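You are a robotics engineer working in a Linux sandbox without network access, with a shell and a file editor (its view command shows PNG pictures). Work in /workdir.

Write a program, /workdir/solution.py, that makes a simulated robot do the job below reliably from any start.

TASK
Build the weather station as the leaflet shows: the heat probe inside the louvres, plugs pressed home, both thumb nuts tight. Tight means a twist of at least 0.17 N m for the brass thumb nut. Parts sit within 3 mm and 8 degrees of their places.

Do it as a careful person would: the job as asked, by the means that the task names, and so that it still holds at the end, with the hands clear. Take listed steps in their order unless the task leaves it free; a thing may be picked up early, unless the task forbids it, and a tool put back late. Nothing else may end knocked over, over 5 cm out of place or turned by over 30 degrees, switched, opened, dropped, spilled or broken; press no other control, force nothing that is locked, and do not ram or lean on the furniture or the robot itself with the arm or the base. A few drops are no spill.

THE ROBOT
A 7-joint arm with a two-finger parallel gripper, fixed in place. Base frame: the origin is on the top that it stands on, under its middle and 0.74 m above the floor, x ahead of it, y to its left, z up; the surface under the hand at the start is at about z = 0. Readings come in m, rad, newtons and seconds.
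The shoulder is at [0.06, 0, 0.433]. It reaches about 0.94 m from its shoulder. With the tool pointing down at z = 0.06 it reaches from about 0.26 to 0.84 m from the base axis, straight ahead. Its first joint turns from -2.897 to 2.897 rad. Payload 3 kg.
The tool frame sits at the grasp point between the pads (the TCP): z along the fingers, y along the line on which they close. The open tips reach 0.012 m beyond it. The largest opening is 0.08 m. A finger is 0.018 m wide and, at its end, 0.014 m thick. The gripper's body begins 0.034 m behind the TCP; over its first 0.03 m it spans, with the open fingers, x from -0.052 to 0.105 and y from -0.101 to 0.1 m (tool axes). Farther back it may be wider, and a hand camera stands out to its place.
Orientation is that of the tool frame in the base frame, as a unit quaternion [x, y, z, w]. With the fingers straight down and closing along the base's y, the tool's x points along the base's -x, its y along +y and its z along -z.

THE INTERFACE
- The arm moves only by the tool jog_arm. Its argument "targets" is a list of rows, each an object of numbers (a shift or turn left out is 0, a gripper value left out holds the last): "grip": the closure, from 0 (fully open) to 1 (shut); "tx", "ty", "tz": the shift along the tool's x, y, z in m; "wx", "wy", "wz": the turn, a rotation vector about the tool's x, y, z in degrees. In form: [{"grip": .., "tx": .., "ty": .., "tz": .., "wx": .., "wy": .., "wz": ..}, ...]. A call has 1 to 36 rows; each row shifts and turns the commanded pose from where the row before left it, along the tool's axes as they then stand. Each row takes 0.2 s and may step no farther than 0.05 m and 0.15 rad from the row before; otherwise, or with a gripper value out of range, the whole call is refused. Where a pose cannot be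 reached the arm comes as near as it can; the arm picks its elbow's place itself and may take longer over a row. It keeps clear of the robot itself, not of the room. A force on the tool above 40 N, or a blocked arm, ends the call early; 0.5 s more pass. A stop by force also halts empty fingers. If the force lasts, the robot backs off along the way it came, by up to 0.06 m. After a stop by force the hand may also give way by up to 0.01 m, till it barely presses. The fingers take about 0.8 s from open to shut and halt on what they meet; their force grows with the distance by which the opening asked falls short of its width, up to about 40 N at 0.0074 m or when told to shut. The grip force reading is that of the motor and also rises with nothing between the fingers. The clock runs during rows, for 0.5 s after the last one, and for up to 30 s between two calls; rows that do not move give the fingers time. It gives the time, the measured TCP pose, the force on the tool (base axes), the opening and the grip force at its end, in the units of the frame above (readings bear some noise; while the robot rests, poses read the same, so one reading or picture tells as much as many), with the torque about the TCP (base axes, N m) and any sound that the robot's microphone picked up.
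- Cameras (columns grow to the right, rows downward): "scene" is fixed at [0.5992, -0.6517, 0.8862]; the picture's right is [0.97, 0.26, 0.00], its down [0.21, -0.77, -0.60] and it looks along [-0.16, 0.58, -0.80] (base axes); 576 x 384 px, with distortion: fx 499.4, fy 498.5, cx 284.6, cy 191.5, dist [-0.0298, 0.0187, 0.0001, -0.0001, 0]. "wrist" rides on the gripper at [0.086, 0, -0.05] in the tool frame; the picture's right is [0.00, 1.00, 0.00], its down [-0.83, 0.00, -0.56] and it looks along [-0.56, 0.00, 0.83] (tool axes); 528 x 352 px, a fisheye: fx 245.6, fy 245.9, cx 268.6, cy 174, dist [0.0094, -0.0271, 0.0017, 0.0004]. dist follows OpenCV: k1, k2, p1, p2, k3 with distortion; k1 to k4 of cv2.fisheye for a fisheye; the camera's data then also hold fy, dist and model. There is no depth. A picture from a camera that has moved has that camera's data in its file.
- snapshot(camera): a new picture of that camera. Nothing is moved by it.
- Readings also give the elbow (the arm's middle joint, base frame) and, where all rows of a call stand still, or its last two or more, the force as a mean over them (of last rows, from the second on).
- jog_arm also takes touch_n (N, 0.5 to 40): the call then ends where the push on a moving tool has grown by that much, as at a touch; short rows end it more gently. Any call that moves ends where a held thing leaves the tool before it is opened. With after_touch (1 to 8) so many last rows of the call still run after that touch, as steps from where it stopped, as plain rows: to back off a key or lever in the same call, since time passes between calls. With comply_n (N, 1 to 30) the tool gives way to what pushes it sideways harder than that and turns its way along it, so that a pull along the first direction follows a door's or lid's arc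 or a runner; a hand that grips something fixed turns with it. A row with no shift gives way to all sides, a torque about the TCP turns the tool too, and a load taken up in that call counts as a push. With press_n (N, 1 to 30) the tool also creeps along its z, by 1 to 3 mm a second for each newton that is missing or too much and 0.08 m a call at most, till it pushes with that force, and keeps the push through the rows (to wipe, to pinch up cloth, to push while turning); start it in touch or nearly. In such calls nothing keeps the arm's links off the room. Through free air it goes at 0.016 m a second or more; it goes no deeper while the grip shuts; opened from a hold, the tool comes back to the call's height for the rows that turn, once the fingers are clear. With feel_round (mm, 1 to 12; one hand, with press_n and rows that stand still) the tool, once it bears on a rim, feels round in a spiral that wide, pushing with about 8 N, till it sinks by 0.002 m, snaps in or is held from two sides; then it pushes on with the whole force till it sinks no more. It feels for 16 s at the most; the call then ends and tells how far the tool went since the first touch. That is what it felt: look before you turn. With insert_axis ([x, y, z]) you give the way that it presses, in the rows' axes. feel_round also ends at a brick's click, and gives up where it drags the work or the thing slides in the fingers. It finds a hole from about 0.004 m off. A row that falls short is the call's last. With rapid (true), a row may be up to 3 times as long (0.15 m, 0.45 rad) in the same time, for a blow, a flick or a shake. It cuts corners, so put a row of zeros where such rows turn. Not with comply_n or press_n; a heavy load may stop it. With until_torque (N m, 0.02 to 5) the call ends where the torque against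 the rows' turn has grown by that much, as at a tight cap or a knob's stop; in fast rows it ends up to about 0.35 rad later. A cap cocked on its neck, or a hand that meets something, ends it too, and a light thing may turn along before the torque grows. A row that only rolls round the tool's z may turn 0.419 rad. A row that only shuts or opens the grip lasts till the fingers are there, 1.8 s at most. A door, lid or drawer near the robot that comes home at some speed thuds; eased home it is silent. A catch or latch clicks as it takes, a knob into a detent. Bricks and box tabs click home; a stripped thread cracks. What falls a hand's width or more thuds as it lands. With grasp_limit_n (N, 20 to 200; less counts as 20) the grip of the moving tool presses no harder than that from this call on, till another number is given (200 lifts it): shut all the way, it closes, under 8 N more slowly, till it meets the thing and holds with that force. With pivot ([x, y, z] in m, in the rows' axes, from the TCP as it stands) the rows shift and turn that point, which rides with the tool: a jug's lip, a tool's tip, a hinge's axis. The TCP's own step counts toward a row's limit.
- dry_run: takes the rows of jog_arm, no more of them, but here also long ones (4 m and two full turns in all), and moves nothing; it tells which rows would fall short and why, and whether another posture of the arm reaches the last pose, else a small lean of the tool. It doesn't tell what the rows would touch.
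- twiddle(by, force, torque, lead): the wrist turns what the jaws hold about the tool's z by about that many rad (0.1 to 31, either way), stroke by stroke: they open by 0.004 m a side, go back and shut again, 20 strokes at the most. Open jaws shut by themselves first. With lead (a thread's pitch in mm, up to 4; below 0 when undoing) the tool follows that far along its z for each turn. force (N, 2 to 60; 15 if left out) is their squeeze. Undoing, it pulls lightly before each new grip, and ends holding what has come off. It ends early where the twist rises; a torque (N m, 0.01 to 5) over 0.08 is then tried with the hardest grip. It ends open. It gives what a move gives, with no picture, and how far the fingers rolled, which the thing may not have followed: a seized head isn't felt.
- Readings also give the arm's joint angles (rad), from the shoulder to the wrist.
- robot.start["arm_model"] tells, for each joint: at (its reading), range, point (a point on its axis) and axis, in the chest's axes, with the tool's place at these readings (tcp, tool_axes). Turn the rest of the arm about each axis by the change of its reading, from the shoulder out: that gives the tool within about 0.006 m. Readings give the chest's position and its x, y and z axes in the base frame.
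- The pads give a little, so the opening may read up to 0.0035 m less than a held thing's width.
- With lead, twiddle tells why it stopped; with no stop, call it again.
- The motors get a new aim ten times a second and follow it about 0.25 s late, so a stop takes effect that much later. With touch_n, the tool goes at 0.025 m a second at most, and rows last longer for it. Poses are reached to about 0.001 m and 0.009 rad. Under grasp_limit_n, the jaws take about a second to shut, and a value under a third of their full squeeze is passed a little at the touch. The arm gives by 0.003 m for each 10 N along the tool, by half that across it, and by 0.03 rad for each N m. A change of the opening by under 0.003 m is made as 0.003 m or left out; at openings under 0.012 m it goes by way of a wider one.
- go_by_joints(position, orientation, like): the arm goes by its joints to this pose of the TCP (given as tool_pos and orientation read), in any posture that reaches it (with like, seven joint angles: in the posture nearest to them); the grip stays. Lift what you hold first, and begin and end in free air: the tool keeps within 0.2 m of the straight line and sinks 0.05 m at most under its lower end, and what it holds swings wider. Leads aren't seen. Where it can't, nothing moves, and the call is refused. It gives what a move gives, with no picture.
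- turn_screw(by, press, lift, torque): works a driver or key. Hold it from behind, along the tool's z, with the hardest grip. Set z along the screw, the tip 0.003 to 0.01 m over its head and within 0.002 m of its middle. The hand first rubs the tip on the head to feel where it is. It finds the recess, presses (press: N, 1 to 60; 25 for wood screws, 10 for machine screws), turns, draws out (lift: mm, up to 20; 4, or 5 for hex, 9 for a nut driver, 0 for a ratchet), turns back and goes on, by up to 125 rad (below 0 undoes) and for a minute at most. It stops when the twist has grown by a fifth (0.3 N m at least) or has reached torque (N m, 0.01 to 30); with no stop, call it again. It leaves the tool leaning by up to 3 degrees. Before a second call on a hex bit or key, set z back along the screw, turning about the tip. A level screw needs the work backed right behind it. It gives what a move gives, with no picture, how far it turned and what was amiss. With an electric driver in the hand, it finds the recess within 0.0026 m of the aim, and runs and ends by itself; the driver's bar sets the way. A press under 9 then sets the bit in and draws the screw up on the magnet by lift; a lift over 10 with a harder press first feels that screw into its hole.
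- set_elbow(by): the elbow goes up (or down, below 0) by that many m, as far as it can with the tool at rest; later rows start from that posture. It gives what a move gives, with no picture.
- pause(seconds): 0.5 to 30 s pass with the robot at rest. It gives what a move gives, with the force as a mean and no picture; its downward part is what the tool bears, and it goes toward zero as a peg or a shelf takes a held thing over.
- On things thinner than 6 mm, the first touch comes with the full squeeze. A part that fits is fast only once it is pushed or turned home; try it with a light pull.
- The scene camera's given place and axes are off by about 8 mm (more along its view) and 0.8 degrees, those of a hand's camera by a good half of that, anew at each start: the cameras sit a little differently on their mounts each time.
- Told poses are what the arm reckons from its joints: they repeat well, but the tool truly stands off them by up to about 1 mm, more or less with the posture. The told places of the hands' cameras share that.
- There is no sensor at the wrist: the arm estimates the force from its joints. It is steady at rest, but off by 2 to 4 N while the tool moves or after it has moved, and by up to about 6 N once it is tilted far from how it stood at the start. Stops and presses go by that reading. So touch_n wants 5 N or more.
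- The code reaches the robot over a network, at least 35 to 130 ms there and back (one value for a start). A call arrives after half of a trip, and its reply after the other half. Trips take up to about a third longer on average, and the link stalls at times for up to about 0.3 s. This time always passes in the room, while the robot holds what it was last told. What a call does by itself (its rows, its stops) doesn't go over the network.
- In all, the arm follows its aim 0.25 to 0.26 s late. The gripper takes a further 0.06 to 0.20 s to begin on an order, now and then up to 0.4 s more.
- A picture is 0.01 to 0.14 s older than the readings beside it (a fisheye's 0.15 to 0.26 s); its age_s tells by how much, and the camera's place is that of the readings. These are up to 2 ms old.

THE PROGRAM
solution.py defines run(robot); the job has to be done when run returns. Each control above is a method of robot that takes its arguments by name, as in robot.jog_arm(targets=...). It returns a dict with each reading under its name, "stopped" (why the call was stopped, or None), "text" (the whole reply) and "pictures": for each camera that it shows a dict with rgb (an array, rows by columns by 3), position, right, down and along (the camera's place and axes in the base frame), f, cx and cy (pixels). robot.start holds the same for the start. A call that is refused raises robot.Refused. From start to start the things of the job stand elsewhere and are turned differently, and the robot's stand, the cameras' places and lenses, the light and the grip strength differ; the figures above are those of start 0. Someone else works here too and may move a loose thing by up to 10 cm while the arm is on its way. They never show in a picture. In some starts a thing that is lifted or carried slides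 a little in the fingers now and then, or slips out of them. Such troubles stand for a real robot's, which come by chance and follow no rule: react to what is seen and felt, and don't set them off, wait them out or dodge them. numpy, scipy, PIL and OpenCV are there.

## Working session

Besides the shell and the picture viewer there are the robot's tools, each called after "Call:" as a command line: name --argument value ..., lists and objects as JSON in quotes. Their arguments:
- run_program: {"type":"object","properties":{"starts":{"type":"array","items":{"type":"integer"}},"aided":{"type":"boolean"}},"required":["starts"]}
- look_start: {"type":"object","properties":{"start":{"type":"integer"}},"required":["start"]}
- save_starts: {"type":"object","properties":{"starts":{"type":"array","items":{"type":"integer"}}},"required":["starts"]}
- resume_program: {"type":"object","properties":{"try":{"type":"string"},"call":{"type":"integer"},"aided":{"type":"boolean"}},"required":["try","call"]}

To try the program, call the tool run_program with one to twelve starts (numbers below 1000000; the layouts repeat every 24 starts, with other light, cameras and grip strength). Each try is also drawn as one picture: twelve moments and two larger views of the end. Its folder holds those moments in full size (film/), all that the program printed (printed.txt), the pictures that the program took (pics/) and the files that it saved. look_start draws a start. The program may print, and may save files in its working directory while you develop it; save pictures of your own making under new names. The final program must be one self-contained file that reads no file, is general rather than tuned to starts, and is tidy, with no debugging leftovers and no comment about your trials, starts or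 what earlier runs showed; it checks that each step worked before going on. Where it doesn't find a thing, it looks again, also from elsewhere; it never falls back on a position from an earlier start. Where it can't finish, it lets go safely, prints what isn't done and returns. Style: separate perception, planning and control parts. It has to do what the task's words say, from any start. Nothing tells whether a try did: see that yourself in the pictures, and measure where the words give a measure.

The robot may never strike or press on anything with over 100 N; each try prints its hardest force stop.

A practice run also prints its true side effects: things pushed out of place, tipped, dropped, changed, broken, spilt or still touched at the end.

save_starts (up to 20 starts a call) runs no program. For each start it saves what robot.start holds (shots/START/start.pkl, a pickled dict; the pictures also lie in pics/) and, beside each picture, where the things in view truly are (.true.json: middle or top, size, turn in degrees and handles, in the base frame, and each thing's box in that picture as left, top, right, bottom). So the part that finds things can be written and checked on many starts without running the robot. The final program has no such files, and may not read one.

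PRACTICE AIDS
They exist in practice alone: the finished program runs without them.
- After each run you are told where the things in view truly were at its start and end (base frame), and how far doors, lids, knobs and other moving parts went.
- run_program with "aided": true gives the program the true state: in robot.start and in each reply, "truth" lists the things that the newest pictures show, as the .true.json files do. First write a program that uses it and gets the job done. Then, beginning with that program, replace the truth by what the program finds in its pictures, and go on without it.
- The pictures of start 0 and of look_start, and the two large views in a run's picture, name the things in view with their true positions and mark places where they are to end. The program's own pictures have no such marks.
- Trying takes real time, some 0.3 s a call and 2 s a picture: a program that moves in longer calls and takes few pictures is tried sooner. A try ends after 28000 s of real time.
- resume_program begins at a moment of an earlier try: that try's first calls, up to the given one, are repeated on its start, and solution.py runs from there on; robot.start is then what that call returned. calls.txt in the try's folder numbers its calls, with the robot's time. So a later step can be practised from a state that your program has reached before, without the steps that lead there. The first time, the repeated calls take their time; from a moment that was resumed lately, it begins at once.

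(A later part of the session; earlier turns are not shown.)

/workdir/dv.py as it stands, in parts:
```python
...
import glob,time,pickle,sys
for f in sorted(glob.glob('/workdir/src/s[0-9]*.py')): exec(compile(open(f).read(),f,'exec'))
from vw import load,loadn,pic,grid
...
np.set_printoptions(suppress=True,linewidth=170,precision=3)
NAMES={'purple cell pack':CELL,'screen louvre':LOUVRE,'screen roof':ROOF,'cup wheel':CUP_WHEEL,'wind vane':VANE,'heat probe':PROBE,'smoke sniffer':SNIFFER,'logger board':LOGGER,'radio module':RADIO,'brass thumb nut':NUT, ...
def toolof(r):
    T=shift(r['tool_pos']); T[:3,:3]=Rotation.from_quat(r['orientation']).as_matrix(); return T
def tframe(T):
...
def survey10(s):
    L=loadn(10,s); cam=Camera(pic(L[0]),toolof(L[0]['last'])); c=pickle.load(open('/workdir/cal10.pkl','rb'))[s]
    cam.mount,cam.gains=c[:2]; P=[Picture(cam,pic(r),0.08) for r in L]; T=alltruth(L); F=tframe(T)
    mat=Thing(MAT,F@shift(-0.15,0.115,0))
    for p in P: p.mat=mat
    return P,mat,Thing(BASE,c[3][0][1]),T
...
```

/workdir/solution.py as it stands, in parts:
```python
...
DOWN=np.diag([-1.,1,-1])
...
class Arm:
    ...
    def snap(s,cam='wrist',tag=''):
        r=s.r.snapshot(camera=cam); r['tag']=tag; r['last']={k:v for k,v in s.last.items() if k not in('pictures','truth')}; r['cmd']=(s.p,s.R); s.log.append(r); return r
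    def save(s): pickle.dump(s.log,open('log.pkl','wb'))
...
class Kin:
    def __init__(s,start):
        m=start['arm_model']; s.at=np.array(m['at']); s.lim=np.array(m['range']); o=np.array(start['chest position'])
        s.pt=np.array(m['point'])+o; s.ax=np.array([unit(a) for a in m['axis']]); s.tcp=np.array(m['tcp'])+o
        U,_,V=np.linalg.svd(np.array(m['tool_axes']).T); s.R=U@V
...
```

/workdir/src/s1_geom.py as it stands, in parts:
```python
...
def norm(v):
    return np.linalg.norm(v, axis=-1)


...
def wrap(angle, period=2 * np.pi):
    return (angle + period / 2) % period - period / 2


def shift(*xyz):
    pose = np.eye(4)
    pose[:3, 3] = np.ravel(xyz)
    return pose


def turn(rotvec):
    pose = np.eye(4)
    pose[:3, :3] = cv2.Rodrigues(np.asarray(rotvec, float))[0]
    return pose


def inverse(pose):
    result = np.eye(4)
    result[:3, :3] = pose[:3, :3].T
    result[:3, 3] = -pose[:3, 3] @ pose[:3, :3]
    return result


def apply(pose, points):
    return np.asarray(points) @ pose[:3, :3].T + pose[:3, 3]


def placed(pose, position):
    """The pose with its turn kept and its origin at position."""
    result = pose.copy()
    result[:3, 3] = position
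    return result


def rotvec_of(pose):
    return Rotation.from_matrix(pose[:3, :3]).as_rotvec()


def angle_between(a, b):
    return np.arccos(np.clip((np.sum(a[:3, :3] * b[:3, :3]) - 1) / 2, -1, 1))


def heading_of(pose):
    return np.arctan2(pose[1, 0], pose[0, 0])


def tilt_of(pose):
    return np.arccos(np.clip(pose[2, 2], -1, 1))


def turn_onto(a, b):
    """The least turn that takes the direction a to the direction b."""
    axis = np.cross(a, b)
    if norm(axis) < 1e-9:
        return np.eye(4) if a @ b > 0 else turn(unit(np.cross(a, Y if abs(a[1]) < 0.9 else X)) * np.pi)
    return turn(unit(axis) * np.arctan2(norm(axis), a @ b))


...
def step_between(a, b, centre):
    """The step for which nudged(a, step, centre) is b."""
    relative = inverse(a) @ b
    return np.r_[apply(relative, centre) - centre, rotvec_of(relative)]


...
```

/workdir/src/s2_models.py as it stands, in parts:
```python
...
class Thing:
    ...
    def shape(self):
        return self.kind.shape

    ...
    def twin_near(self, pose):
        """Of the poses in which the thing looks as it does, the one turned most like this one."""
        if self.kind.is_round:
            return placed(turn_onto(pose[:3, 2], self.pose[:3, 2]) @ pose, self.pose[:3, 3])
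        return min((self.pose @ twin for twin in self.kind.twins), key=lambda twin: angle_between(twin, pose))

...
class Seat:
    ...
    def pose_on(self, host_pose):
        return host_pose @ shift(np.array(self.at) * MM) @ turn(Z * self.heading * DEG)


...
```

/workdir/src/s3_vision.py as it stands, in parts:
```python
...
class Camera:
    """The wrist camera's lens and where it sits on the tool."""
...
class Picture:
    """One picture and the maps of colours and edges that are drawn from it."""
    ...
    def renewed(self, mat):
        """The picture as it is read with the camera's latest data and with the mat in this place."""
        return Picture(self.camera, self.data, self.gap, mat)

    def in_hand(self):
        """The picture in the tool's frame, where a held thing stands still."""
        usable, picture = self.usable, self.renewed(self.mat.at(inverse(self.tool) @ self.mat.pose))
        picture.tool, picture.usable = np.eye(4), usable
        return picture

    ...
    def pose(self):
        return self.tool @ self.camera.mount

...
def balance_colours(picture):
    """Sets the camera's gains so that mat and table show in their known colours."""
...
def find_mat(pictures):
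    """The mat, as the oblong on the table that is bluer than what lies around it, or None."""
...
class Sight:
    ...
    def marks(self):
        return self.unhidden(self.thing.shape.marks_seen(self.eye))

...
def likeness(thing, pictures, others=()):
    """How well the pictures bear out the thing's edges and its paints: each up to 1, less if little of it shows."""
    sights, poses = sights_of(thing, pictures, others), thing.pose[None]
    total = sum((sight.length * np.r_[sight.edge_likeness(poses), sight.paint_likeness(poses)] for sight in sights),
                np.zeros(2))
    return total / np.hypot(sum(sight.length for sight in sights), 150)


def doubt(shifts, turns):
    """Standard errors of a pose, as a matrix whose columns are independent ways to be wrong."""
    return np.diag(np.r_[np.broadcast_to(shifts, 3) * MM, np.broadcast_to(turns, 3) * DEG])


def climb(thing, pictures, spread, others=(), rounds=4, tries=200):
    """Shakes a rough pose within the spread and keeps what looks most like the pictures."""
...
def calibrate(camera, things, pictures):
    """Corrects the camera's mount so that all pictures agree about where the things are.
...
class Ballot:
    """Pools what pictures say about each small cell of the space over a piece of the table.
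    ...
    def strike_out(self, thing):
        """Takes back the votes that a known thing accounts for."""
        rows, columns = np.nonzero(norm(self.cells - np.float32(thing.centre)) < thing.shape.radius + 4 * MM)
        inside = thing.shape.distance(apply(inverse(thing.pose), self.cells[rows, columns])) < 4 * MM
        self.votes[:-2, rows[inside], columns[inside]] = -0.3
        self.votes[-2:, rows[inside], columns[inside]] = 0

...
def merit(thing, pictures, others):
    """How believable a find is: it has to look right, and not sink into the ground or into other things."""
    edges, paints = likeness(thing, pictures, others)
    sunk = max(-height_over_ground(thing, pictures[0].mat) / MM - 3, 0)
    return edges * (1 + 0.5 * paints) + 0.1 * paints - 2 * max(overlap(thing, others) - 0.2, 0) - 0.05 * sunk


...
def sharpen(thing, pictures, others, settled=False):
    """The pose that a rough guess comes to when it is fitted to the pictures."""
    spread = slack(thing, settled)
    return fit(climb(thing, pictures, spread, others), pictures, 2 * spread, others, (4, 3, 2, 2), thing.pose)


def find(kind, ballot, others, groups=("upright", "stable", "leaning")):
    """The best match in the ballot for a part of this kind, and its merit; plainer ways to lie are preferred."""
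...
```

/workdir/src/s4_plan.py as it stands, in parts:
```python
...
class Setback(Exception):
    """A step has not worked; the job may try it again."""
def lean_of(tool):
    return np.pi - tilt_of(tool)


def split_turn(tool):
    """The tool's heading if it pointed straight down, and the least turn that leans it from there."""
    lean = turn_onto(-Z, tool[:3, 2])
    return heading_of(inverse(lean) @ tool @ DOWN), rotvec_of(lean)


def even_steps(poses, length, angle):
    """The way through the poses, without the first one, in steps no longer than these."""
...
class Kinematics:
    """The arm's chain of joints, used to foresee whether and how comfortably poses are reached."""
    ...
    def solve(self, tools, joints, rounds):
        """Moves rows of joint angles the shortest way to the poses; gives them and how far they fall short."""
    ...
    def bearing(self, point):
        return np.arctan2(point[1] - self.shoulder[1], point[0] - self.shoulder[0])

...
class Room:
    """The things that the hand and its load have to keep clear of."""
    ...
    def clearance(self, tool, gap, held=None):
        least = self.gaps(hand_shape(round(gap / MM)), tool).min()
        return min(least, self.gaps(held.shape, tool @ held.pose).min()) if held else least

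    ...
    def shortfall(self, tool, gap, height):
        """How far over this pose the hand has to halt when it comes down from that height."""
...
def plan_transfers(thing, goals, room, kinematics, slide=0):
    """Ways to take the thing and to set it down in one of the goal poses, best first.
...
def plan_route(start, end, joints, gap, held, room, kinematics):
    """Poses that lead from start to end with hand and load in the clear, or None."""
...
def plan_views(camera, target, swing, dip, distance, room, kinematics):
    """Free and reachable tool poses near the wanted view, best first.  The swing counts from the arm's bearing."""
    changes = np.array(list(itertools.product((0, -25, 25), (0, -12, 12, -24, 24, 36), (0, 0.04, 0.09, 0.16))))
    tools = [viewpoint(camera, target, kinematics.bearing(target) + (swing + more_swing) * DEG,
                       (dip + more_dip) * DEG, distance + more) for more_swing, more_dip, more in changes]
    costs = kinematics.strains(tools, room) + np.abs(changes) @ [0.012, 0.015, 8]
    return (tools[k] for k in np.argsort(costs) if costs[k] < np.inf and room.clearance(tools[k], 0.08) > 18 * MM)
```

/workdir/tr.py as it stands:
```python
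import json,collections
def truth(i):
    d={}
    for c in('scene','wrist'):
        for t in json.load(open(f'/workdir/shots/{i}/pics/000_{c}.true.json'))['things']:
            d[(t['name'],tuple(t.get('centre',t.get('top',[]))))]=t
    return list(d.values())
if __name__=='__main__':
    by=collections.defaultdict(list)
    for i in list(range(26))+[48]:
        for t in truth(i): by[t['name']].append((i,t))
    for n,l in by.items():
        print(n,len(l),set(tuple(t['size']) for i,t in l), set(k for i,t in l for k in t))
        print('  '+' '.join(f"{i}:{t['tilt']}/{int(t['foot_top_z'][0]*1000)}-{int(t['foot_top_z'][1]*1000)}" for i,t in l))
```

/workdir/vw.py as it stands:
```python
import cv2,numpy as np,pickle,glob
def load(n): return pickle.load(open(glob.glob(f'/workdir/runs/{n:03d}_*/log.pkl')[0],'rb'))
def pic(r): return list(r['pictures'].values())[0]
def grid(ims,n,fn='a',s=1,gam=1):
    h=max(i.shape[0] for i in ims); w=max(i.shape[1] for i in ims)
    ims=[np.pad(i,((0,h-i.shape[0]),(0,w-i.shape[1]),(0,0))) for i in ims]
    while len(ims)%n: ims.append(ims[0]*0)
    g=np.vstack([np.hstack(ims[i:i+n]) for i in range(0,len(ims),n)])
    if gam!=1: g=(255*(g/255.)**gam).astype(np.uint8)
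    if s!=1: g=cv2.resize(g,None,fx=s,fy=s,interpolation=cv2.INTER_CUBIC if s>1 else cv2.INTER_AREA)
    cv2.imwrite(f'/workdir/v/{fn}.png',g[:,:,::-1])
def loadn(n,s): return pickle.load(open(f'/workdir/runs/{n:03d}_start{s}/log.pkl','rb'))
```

```bash
cd /workdir && cat > src/s5_control.py <<'E'


# ======================================================================================
# Control
# ======================================================================================

WIDEST = 80 * MM
TOUCH = 8.0


def row_of(step):
    values = np.r_[step[:3, 3], rotvec_of(step) / DEG].round(6)
    return {name: float(value) for name, value in zip(("tx", "ty", "tz", "wx", "wy", "wz"), values) if value}


def closure_of(gap):
    return float(np.clip(1 - gap / WIDEST, 0, 1))


class Arm:
    """Moves the robot.  It keeps the latest readings, the pose last asked for and, in the tool's frame, what is held."""

    def __init__(self, robot):
        self.robot, self.reading, self.held = robot, robot.start, None
        self.aim = self.tool
        self.kinematics = Kinematics(robot.start)
        self.camera = Camera(robot.start["pictures"]["wrist"], self.tool)

    @property
    def tool(self):
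        return placed(turn(Rotation.from_quat(self.reading["orientation"]).as_rotvec()), self.reading["tool_pos"])

    @property
    def joints(self):
        return np.array(self.reading["joint angles"])

    @property
    def gap(self):
        return self.reading["finger_gap"]

    @property
    def force(self):
        return np.array(self.reading.get("mean force", self.reading["ft_force"]))

    def jog(self, steps, still=0, opening=None, **options):
        """Takes the aim through these poses, one to a row, and tells whether all rows ran."""
        rows = [row_of(inverse(a) @ b) for a, b in zip([self.aim] + steps, steps)] + [{} for _ in range(still)]
        if opening is not None:
            rows[0]["grip"] = closure_of(opening)
        for first in range(0, len(rows), 36):
            self.reading = self.robot.jog_arm(targets=rows[first:first + 36], **options)
            if self.reading["stopped"]:
                self.aim = self.tool
                return False
        self.aim = steps[-1] if steps else self.aim
        return True

    def travel(self, poses, pace=1.0, opening=None):
        """Goes through free air, and makes up for what the arm falls short of the last pose."""
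        for _ in range(3):
            self.aim = self.tool
            if not self.jog(even_steps([self.aim] + poses, pace * 45 * MM, pace * 0.14), 2, opening):
                raise Setback("the move was stopped: " + self.reading["stopped"])
            poses, pace, miss = poses[-1:], 0.3, norm(self.tool[:3, 3] - poses[-1][:3, 3])
            if miss > 25 * MM:
                raise Setback("the arm fell short")
            if miss < 2 * MM:
                break

    def settle(self, pose):
        """Brings the tool exactly to a pose that it has almost reached."""
        for _ in range(3):
            if norm(self.tool[:3, 3] - pose[:3, 3]) < 0.2 * MM and angle_between(self.tool, pose) < 0.2 * DEG:
                break
            self.aim = self.tool
            self.jog(even_steps([self.aim, pose], 5 * MM, 0.05), 1)

    def creep(self, pose, touch=TOUCH):
        """Goes slowly toward the pose, and tells whether it got there without touching anything."""
        return self.jog(even_steps([self.aim, pose], 5 * MM, 0.05), 2, touch_n=touch)

    def set_gap(self, gap):
        self.jog([], 1, gap)

    def snapshot(self):
        return self.robot.snapshot(camera="wrist")["pictures"]["wrist"]
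E
cat > src/s6_job.py <<'E'


# ======================================================================================
# The job
# ======================================================================================

SEARCH_ORDER = (ROOF, LOUVRE, CELL, LOGGER, SOLAR, PROBE, VANE, NUT, CROSS_ARM, CUP_WHEEL, AERIAL, SNIFFER, RADIO)
SURVEY_SPOTS = ((-0.22, 0.055), (0, 0.075), (0.23, 0.055), (0.23, -0.185), (0.03, -0.205), (-0.18, -0.165))
BELIEVABLE = 0.5


class Bench:
    """What is known of the work place."""

    def __init__(self, mat):
        self.mat, self.loose, self.built = mat, [], {}

    @property
    def base(self):
        return Thing(BASE, self.mat.pose @ BASE_ON_MAT)

    def things(self, but=None):
        things = [self.base, Thing(HOLDERS, self.mat.pose)] + list(self.built.values()) + self.loose
        return [thing for thing in things if thing is not but and thing.kind is not but]

    def room(self, but=None):
        furniture = [Thing(kind, self.mat.pose) for kind in (LEAFLET, BIN, SHIRT)] + [Thing(STAND, np.eye(4))]
        return Room(self.mat, furniture + self.things(but))

    def host_of(self, seat):
        return next(thing for thing in self.things() if thing.kind is seat.host)

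    def missing(self):
        known = [thing.kind for thing in self.things()]
        return [kind for kind in SEARCH_ORDER for _ in range(sum(seat.kind is kind for seat in SEATS) - known.count(kind))]


class Job:
    def __init__(self, robot):
        self.arm, self.bench = Arm(robot), None
        self.camera, self.kinematics = self.arm.camera, self.arm.kinematics

    def picture(self):
        return Picture(self.camera, self.arm.snapshot(), self.arm.gap, self.bench and self.bench.mat, self.arm.held)

    def go(self, tool, opening=None):
        """Moves through free air to the pose, if there is a way."""
        arm = self.arm
        route = plan_route(arm.tool, tool, arm.joints, max(arm.gap, opening or 0), arm.held, self.bench.room(), self.kinematics)
        if route:
            arm.travel(route, 1 if len(route) > 1 else 0.4, opening)
        return bool(route)

    def look(self, target, swing, dip, distance):
        """A list of one picture from about this side, or an empty list if there is no way to take it."""
        views = plan_views(self.camera, target, swing, dip, distance, self.bench.room(), self.kinematics)
        return [self.picture()] if any(map(self.go, itertools.islice(views, 4))) else []

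    def find_bench(self):
        """Looks down from high up, further and further around, until the base shows on its mat."""
        pictures, arm = [self.picture()], self.arm
        first = self.kinematics.bearing(arm.tool[:3, 3])
        for sweep in (0, 0, 0.6, -0.6, 1.2, -1.2):
            mat = find_mat(pictures)
            if mat and not sweep:
                self.bench = Bench(mat)
                swing = wrap(heading_of(mat.pose) + np.pi / 2 - self.kinematics.bearing(mat.centre)) / DEG
                pictures += self.look(mat.centre, swing, 75, 0.42)
            else:
                over = shift(self.kinematics.shoulder * [1, 1, 0]) @ turn(Z * (first + sweep)) @ shift(0.42, 0, 0.38) @ DOWN
                arm.travel([placed(arm.tool, np.r_[arm.tool[:2, 3], 0.38]), over], 0.6)
                pictures.append(self.picture())
            mat = find_mat(pictures)
            if mat:
                self.bench = Bench(mat)
                close = self.look(self.bench.base.centre, 0, 75, 0.27)
                base = climb(self.bench.base, close, doubt((15, 15, 0.1), (0.01, 0.01, 2)), rounds=3, tries=1500)
                base = fit(climb(base, close, doubt(3, 0.6)), close, doubt(6, 1))
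                log("base", likeness(base, close), mmdeg(self.bench.base, base))  #DEV
                if likeness(base, close)[0] > 0.35:
                    return self.level(base), close
        raise Setback("the base was not found")

    def level(self, base):
        middle = apply(base.pose @ inverse(BASE_ON_MAT), 0 * X)
        return Thing(MAT, shift(middle * [1, 1, 0]) @ turn(Z * heading_of(base.pose)))

    def survey(self):
        mat, pictures = self.find_bench()
        self.bench = bench = Bench(mat)
        for spot in SURVEY_SPOTS:
            pictures += self.look(apply(mat.pose, np.r_[spot, 0]), 0, 80, 0.28)
        base = bench.base
        for swing, dip in ((-70, 56), (20, 50), (100, 70), (170, 56)):
            pictures += self.look(base.centre - 0.03 * Z, swing, dip, 0.24)
        count = calibrate(self.camera, [base], pictures)
        log("calib", count, len(pictures), mmdeg(self.camera.told_mount, self.camera.mount), mmdeg(bench.base, base))  #DEV
        bench.mat = mat.at(base.pose @ inverse(BASE_ON_MAT))
        pictures = [picture.renewed(bench.mat) for picture in pictures]
        balance_colours(pictures[0])
        self.search(Ballot(pictures, bench.mat.pose @ shift(0, -0.07, 0), (0.48, 0.37)))

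    def search(self, ballot, groups=("upright", "stable", "leaning")):
        for thing in self.bench.things():
            ballot.strike_out(thing)
        for kind in self.bench.missing():
            score, thing = find(kind, ballot, self.bench.things(), groups)
            log("find", kind.name, score, thing and vs_truth(thing))  #DEV
            if score > BELIEVABLE:
                self.bench.loose.append(thing)
                ballot.strike_out(thing)

    def close_views(self, tool, way, opening=None):
        """Pictures on the way in to a pose; the last one is taken on the line of approach."""
        arm, room = self.arm, self.bench.room()
        near = shift(way * 45 * MM) @ tool
        views = [shift(way * (75 + more) * MM) @ tool @ shift(-60 * MM, side * MM, 0) for more in (0, 30, 60) for side in (30, -30)]
        views = [view for view in views if room.clearance(view, opening or arm.gap, arm.held) > 12 * MM]
        pictures = [self.picture()] if any(self.go(view, opening) for view in views[:3]) else []
        if not self.go(near, opening):
            raise Setback("there is no way in")
        return pictures + [self.picture()]

    def take(self, seat):
        arm, bench = self.arm, self.bench
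        goals = [seat.pose_on(bench.host_of(seat).pose) @ twin for twin in seat.kind.twins]
        slide = (seat.entry - 25) * MM if seat.kind is LOUVRE else 0
        options = [(transfer, part) for part in bench.loose if part.kind is seat.kind
                   for transfer in plan_transfers(part, goals, bench.room(part), self.kinematics, slide)
                   if seat.kind is not NUT or lean_of(transfer.grasp.tool) < DEG]
        if not options:
            raise Setback("no way to take it")
        transfer, part = min(options, key=lambda option: option[0].cost)
        log("plan", len(options), describe(transfer, bench))  #DEV
        grasp, others, first = transfer.grasp, bench.things(part), part.pose
        tool = part.pose @ grasp.tool
        pictures = self.close_views(tool, -tool[:3, 2], transfer.opening)
        seen = sharpen(part, pictures, others)
        log("AB", merit(seen, pictures, others), mmdeg(part, seen), vs_truth(seen)); show("AB", seen, pictures, others)  #DEV
        if merit(seen, pictures, others) < BELIEVABLE * 0.8:
            bench.loose.remove(part)
            self.search_around(part.centre)
            raise Setback("it is not where it was")
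        part.pose = seen.twin_near(first)
        arm.settle(part.pose @ grasp.tool @ shift(0, 0, -40 * MM))
        if not arm.creep(part.pose @ grasp.tool):
            log("touched", arm.reading["text"])  #DEV
            arm.travel([arm.tool @ shift(0, 0, -40 * MM)], 0.3)
            raise Setback("the hand touched something")
        pictures.append(self.picture())
        seen = fit(part, pictures, doubt(1.5, 3), others)
        log("C", merit(seen, pictures, others), mmdeg(part, seen), vs_truth(seen)); show("C", seen, pictures[-1:], others)  #DEV
        part.pose = seen.twin_near(first)
        arm.settle(placed(arm.aim, (part.pose @ grasp.tool)[:3, 3]))
        held = self.centred(part.at(inverse(arm.tool) @ part.pose), grasp)
        arm.set_gap(0)
        log("shut", arm.gap / MM, arm.force)  #DEV
        bench.loose.remove(part)
        arm.held = held
        arm.jog(even_steps([arm.aim, shift(Z * 20 * MM) @ arm.aim], 5 * MM, 1) + [shift(Z * 35 * MM) @ arm.aim], 2)
        log("lifted", arm.gap / MM, arm.force, arm.reading["stopped"])  #DEV
        if abs(arm.gap + MM - grasp.width) > 3 * MM:
            raise Setback("the grip missed")
        self.measure_held([self.picture()])
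        return transfer

    @staticmethod
    def centred(held, grasp):
        """Where a thing comes to lie between the pads when they shut."""
        axis, pinch = held.pose[:3, :3] @ grasp.tool[:3, 1], apply(held.pose @ grasp.tool, Z * PAD_MIDDLE)
        return held.at(shift(pinch * [1, 0, 1]) @ turn_onto(axis, Y) @ shift(-pinch) @ held.pose)

    def measure_held(self, pictures):
        held, pictures = self.arm.held, [picture.in_hand() for picture in pictures]
        spread = np.kron(np.eye(2), held.pose[:3, :3].T) @ doubt((0.5, 1, 0.3), (1, 1.5, 1.5))
        seen = fit(held, pictures, spread, reaches=(6, 4, 3, 2, 2))
        log("held", likeness(seen, pictures), mmdeg(held, seen, np.eye(4))); show("held", seen, pictures[-1:], [])  #DEV
        self.arm.held = held.at(seen.twin_near(held.pose))

    def search_around(self, place):
        pictures = []
        for swing, dip in ((-40, 65), (10, 90), (60, 65)):
            pictures += self.look(place, swing, dip, 0.27)
        self.search(Ballot(pictures, placed(self.bench.mat.pose, place * [1, 1, 0]), (0.2, 0.2)))

    def put(self, seat, transfer):
        arm, bench = self.arm, self.bench
        host = bench.host_of(seat)
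        twin, others = inverse(host.pose) @ transfer.goal, bench.things(seat.host)

        def hover():
            return shift(Z * (seat.entry + 3) * MM) @ host.pose @ twin @ inverse(arm.held.pose)

        pictures, known = self.close_views(hover(), Z), host
        for _ in range(2):
            host = fit(host, pictures, doubt(1.5, 0.3 if seat.host is BASE else 2), others, expected=known.pose)
            log("host", likeness(host, pictures, others), mmdeg(known, host))  #DEV
            self.measure_held(pictures)
            if len(pictures) < 3 and not _:
                arm.aim = arm.tool
                if not arm.creep(hover()):
                    raise Setback("the part touched something")
                pictures.append(self.picture())
        show("host", Thing(seat.kind, host.pose @ twin), pictures, others, host)  #DEV
        arm.settle(hover())
        experiment(self, seat, transfer, host.pose @ twin)  #DEV
        arm.set_gap(transfer.grasp.width + RELEASE)
        log("released", extra(arm.reading))  #DEV
        arm.held = None
        arm.aim = arm.tool
        arm.creep(shift(Z * 45 * MM) @ arm.tool, 15)
        part = Thing(seat.kind, known.pose @ twin)
        pictures = [self.picture()]
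        seen = fit(part, pictures, doubt(2, 3), bench.things())
        log("after", likeness(seen, pictures, bench.things()), mmdeg(part, seen), vs_truth(part)); show("after", seen, pictures, bench.things())  #DEV
        bench.built[seat] = part

    def build(self):
        for seat in SEATS:
            for _ in range(3):
                if seat in self.bench.built:
                    break
                checkpoint(self, seat)  #DEV
                try:
                    self.put(seat, self.take(seat))
                except Setback as setback:
                    log("SETBACK", setback)  #DEV
                    if self.arm.held:
                        return


def run(robot):
    job = Job(robot)
    if not restore(job):  #DEV
        job.survey()
    job.build()
E
cat > devtail.py <<'E'


# ---- development tail ----
import pickle, time, traceback, base64, os, re
np.set_printoptions(suppress=True, linewidth=200, precision=2)
NAMES={'purple cell pack':CELL,'screen louvre':LOUVRE,'screen roof':ROOF,'cup wheel':CUP_WHEEL,'wind vane':VANE,'heat probe':PROBE,'smoke sniffer':SNIFFER,'logger board':LOGGER,'radio module':RADIO,'brass thumb nut':NUT,'cross arm':CROSS_ARM,'stub aerial':AERIAL,'solar panel':SOLAR}
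KINDS={k.name:k for k in list(NAMES.values())+[BASE,HOLDERS,MAT]}
class Rec:
    def __init__(s,robot): s.r=robot; s.start=robot.start; s.Refused=robot.Refused; s.calls=[]; s.truth=robot.start.get('truth',[]); s.t=robot.start['time_s']; s.marks=[]; s.t0=time.time()
    def __getattr__(s,name):
        def call(**kw):
            try: r=getattr(s.r,name)(**kw)
            except s.Refused as e: s.calls.append((name,kw,{'refused':str(e)})); raise
            k=dict(r); k['pictures']={c:{a:b for a,b in p.items() if a!='rgb'} for c,p in r.get('pictures',{}).items()}
            s.calls.append((name,kw,k)); s.t=r.get('time_s',s.t)
            for p in r.get('pictures',{}).values(): p['n']=len(s.calls)
            if r.get('pictures') and 'truth' in r: s.truth=r['truth']
            snd=[l for l in r.get('text','').split('\n') if re.search('sound|heard|microph',l,re.I)]
            if snd: log('   ~',snd)
            return r
        return call
REC=None
def log(*a):
    a=[f'{x:.2f}' if isinstance(x,(float,np.floating)) else str(x) for x in a]
    line=(f'{len(REC.calls)} {REC.t:.0f}s ' if REC else '')+re.sub(r' +',' ',' '.join(a)).replace('[ ','[').replace(' ]',']')
    if REC and not getattr(REC.r,'offline',0): open('log.txt','a').write(line+'\n')
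    else: print(line)
def mmdeg(a,b,axes=None):
    c=a.shape.centre if isinstance(a,Thing) else 0*X
    pa=getattr(a,'pose',a); pb=b.twin_near(pa) if isinstance(b,Thing) else b
    st=step_between(pa,pb,c)
    if axes is not None: st=np.kron(np.eye(2),axes[:3,:3].T@pa[:3,:3])@st
    return (st/doubt(1,1).diagonal()).round(1)
def vs_truth(t):
    c=[u for u in (REC.truth if REC else []) if NAMES.get(u['name']) is t.kind]
    if not c: return ''
    u=min(c,key=lambda u:norm(t.centre-u['centre'])); z=apply(t.pose,t.shape.corners)[:,2]
    return f"T d={((t.centre-u['centre'])*1000).round(1)} yaw {wrap(heading_of(t.pose)/DEG-u['yaw'],360/max(t.kind.symmetry,2*(t.kind is VANE))):.1f} tilt {tilt_of(t.pose)/DEG:.1f}/{u['tilt']} foot {z.min()*1000:.1f}/{u['foot_top_z'][0]*1000:.0f}"
def describe(b,bench):
    g=inverse(bench.base.pose)@b.goal@b.grasp.tool
    return f'cost {b.cost:.2f} w {b.grasp.width*1000:.0f} open {b.opening*1000:.0f} head {split_turn(g)[0]/DEG:.0f} pitch {np.arcsin(g[2,0])/DEG:.0f} at {(apply(b.grasp.tool,Z*PAD_MIDDLE)/MM).round()}'
def extra(r):
    return [l[:260] for l in r['text'].split('\n') if l.strip() and not re.match(r'(time_s|tool_pos|orientation|ft_force|moment|finger_gap|gripper_force|joint angles|elbow|chest|mean force)',l)]
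def pk(t): return t and (t.kind.name,t.pose.copy())
def unpk(t): return t and Thing(KINDS[t[0]],t[1].copy())
def show(tag,thing,pictures,others,also=None):
    if REC: REC.marks.append(('show',len(REC.calls),tag,pk(thing),[(p.data.get('n',0),p.tool,p.gap,[pk(l) for l in p.load]) for p in pictures],[pk(o) for o in others],pk(also)))
def state_of(job):
    b,c=job.bench,job.camera
    return dict(mat=pk(b.mat),loose=[pk(t) for t in b.loose],built={SEATS.index(s):pk(t) for s,t in b.built.items()},mount=c.mount,gains=c.gains,told=c.told_mount)
def checkpoint(job,seat):
    log('=====',SEATS.index(seat),seat.kind.name,f'real {time.time()-REC.t0:.0f} cpu {time.process_time():.0f}'); REC.marks.append(('state',len(REC.calls),state_of(job)))
    if SEATS.index(seat)>=OPT.get('stop',99): raise KeyboardInterrupt
def restore(job,st=None):
    st=st or (OPT.get('state') and pickle.loads(base64.b64decode(OPT['state'])))
    if not st: return False
    job.bench=b=Bench(unpk(st['mat'])); b.loose=[unpk(t) for t in st['loose']]; b.built={SEATS[i]:unpk(t) for i,t in st['built'].items()}
    job.camera.mount,job.camera.gains,job.camera.told_mount=st['mount'],st['gains'],st['told']; return True
plain_run=run
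def run(robot):
    global REC
    REC=Rec(robot)
    if 'wrist' not in robot.start.get('pictures',{}) or 'tool_pos' not in robot.start:
        REC.start={**robot.start,**REC.jog_arm(targets=[{}]),**REC.snapshot(camera='wrist'),'arm_model':robot.start.get('arm_model',OPT.get('arm_model'))}
    try: plain_run(REC)
    except KeyboardInterrupt: pass
    except Exception: log(traceback.format_exc()); print(traceback.format_exc()[-400:])
    finally:
        log('END',f'real {time.time()-REC.t0:.0f} cpu {time.process_time():.0f}')
        if not getattr(robot,'offline',0): pickle.dump(dict(start=REC.start,calls=REC.calls,marks=REC.marks),open('rec.pkl','wb'))
E
cat > devexp.py <<'E'

def experiment(job,seat,transfer,goal):
    arm=job.arm; base=job.bench.base.pose; mode=int(abs(REC.start['tool_pos'][2])*1e4)%2
    def st(tag):
        P=arm.tool@arm.held.pose
        log('  ',tag,((P[:3,3]-goal[:3,3])@base[:3,:3]/MM).round(2),'aimz',round(((arm.aim@arm.held.pose)[2,3]-goal[2,3])/MM,1),'F',(arm.force@base[:3,:3]).round(1),'M',np.array(arm.reading['moment'])*100,'gap',arm.gap/MM,extra(arm.reading))
        return (P[2,3]-goal[2,3])/MM
    st('hover'); end=goal@inverse(arm.held.pose); arm.aim=top=arm.tool
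    down=[float(v) for v in -arm.tool[2,:3]]
    if seat.kind is LOUVRE:
        h=job.bench.room().shortfall(end,transfer.grasp.width+RELEASE,seat.entry*MM); end=shift(Z*h)@end; log('shortfall',h/MM)
    ok=arm.creep(shift(-Z*MM*(seat.kind is not LOUVRE))@end); h=st('creep')
    if h>seat.entry-3 and seat.kind is not NUT:
        arm.jog([],8,press_n=15,feel_round=4,insert_axis=down); h=st('feel')
        if not seat.plug: arm.creep(placed(arm.aim,np.r_[arm.aim[:2,3],end[2,3]])); st('creep2')
    if seat.plug:
        if mode:
            arm.jog([],10,press_n=27,insert_axis=down); h=st('press')
        else:
            for i in range(12):
                arm.jog([shift(-Z*1.5*MM)@arm.aim],2); st('step')
                if arm.force[2]>27: break
        arm.jog([shift(Z*max(arm.force[2],0)*0.2*MM)@arm.aim],2); st('ease')
    if seat.kind is NUT:
        axis=goal[:3,3]; hd=split_turn(inverse(base)@arm.tool)[0]; mid=np.round(hd/np.pi)*np.pi
        arm.set_gap(33*MM); z=arm.tool[2,3]
        at=lambda a:shift(axis[0],axis[1],z)@turn(Z*(heading_of(base)+mid+a*DEG))@DOWN
        nut=Thing(NUT,arm.tool@arm.held.pose); held=arm.held; z=top[2,3]-(seat.entry+3-h)*MM
        for i in range(50):
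            arm.travel([at(42)]); arm.settle(at(42))
            if i%4==0 or mode:
                arm.held=None; p=job.picture(); arm.held=held; nut=fit(nut.at(placed(goal,np.r_[axis[:2],nut.pose[2,3]])),[p],doubt((.3,.3,4),1),job.bench.things(),(8,5,3,2))
                log('nut',i,(nut.pose[2,3]-goal[2,3])/MM,vs_truth(nut)); show('nut',nut,[p],job.bench.things()); z=nut.pose[2,3]+15*MM; arm.settle(at(42))
            if mode:
                arm.reading=arm.robot.twiddle(by=1.4 if i<2 else 6.28,force=15,torque=0.22,lead=1); st('twiddle'); log('head',split_turn(inverse(base)@arm.tool)[0]/DEG)
                if arm.reading['stopped'] or i>12: break
            else:
                arm.set_gap(0); ok=arm.jog([shift(-Z*MM*k/20)@at(42-10.5*k) for k in range(1,9)],until_torque=0.25); st('stroke')
                if not ok: break
                arm.set_gap(33*MM)
E
cat > build.py <<'E'
"""build.py [final] [key=value ...] ; state=RUN:START:SEAT embeds a checkpoint"""
import sys,glob,pickle,base64,re,os
src=''.join(open(f).read() for f in sorted(glob.glob('/workdir/src/s[0-9]*.py')))
if 'final' in sys.argv:
    src=src.replace("    if not restore(job):  #DEV\n    ","")
    src=''.join(l for l in src.splitlines(True) if '#DEV' not in l)
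else:
    opt={}
    for a in sys.argv[1:]:
        k,v=a.split('=')
        if k=='state':
            r,s,n=map(int,v.split(':')); R=pickle.load(open(glob.glob(f'/workdir/runs/{r:03d}_start{s}')[0]+'/rec.pkl','rb'))
            m=[m for m in R['marks'] if m[0]=='state' and m[1]<=n][-1]; print('resume at call',m[1])
            opt[k]=base64.b64encode(pickle.dumps(m[2])).decode()
        else: opt[k]=eval(v)
    src+=open('/workdir/devtail.py').read()+open('/workdir/devexp.py').read()+f'\nOPT={opt!r}\n'
compile(src,'solution.py','exec'); open('/workdir/solution.py','w').write(src); print(len(src.splitlines()),'lines')
E
python build.py stop=2
cat > t2.py <<'E'
from dv import *
s=0
P,mat,base,T=survey10(s); st=pickle.load(open(f'runs/010_start{s}/start.pkl','rb')); kin=Kinematics(st); cam=P[0].camera
b=Bench(mat); tool=toolof(st); j=np.array(st['joint angles'])
for tg,sw,dip,d in [(mat.centre,50,75,.42),(base.centre,0,75,.27)]+[(apply(mat.pose,np.r_[q,0]),0,80,.28) for q in SURVEY_SPOTS]+[(base.centre-.03*Z,a,c,.24) for a,c in ((-70, 56), (20, 50), (100, 70), (170, 56))]:
    t0=time.time(); room=b.room(); v=next(plan_views(cam,tg,sw,dip,d,room,kin)); t1=time.time(); r=plan_route(tool,v,j,.08,None,room,kin)
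    print(v[:3,3],r and len(r),round(t1-t0,2),round(time.time()-t1,2),end=' ')
    for q in even_steps([tool]+r,.03,.1): j=kin.solve(q[None],j[None],20)[0][0]
    print(j); tool=v
E
python t2.py
```

```text
1793 lines
[ 0.454 -0.082  0.341] 5 0.14 0.02 [-0.431 -0.195  0.323  2.502 -0.226  1.058 -0.749]
[ 0.459 -0.067  0.263] 3 0.06 0.01 [-0.486  0.04   0.318  2.461 -0.014  0.983  0.   ]
[0.376 0.147 0.203] 4 0.06 0.02 [-0.185  0.125  0.606  2.592 -0.096  0.878  0.062]
[0.545 0.002 0.203] 4 0.06 0.02 [-0.347  0.426  0.358  2.115 -0.162  1.061  0.112]
[ 0.691 -0.176  0.203] 3 0.06 0.02 [-0.417  0.887  0.208  1.28  -0.151  1.419  0.074]
[ 0.519 -0.348  0.203] 4 0.07 0.02 [-0.729  0.625  0.091  1.733 -0.053  1.214  0.029]
[ 0.363 -0.22   0.203] 3 0.06 0.02 [-0.748  0.16   0.117  2.507 -0.025  0.903  0.008]
[ 0.327 -0.057  0.183] 4 0.06 0.01 [-0.533  0.268  0.309  2.533 -0.086  1.203  0.065]
[ 0.452 -0.011  0.195] 4 0.06 0.02 [-0.356  0.08   0.311  2.751 -0.048  0.312  1.377]
[ 0.432 -0.075  0.2  ] 4 0.07 0.02 [-0.543  0.058  0.338  2.719 -0.128  0.477 -0.282]
[ 0.473 -0.077  0.204] 4 0.04 0.02 [-0.533  0.122  0.343  2.635 -0.725  0.444 -1.115]
[ 0.52  -0.075  0.195] 4 0.07 0.02 [-0.841  0.285  0.62   2.5   -0.415  0.433 -2.673]
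```

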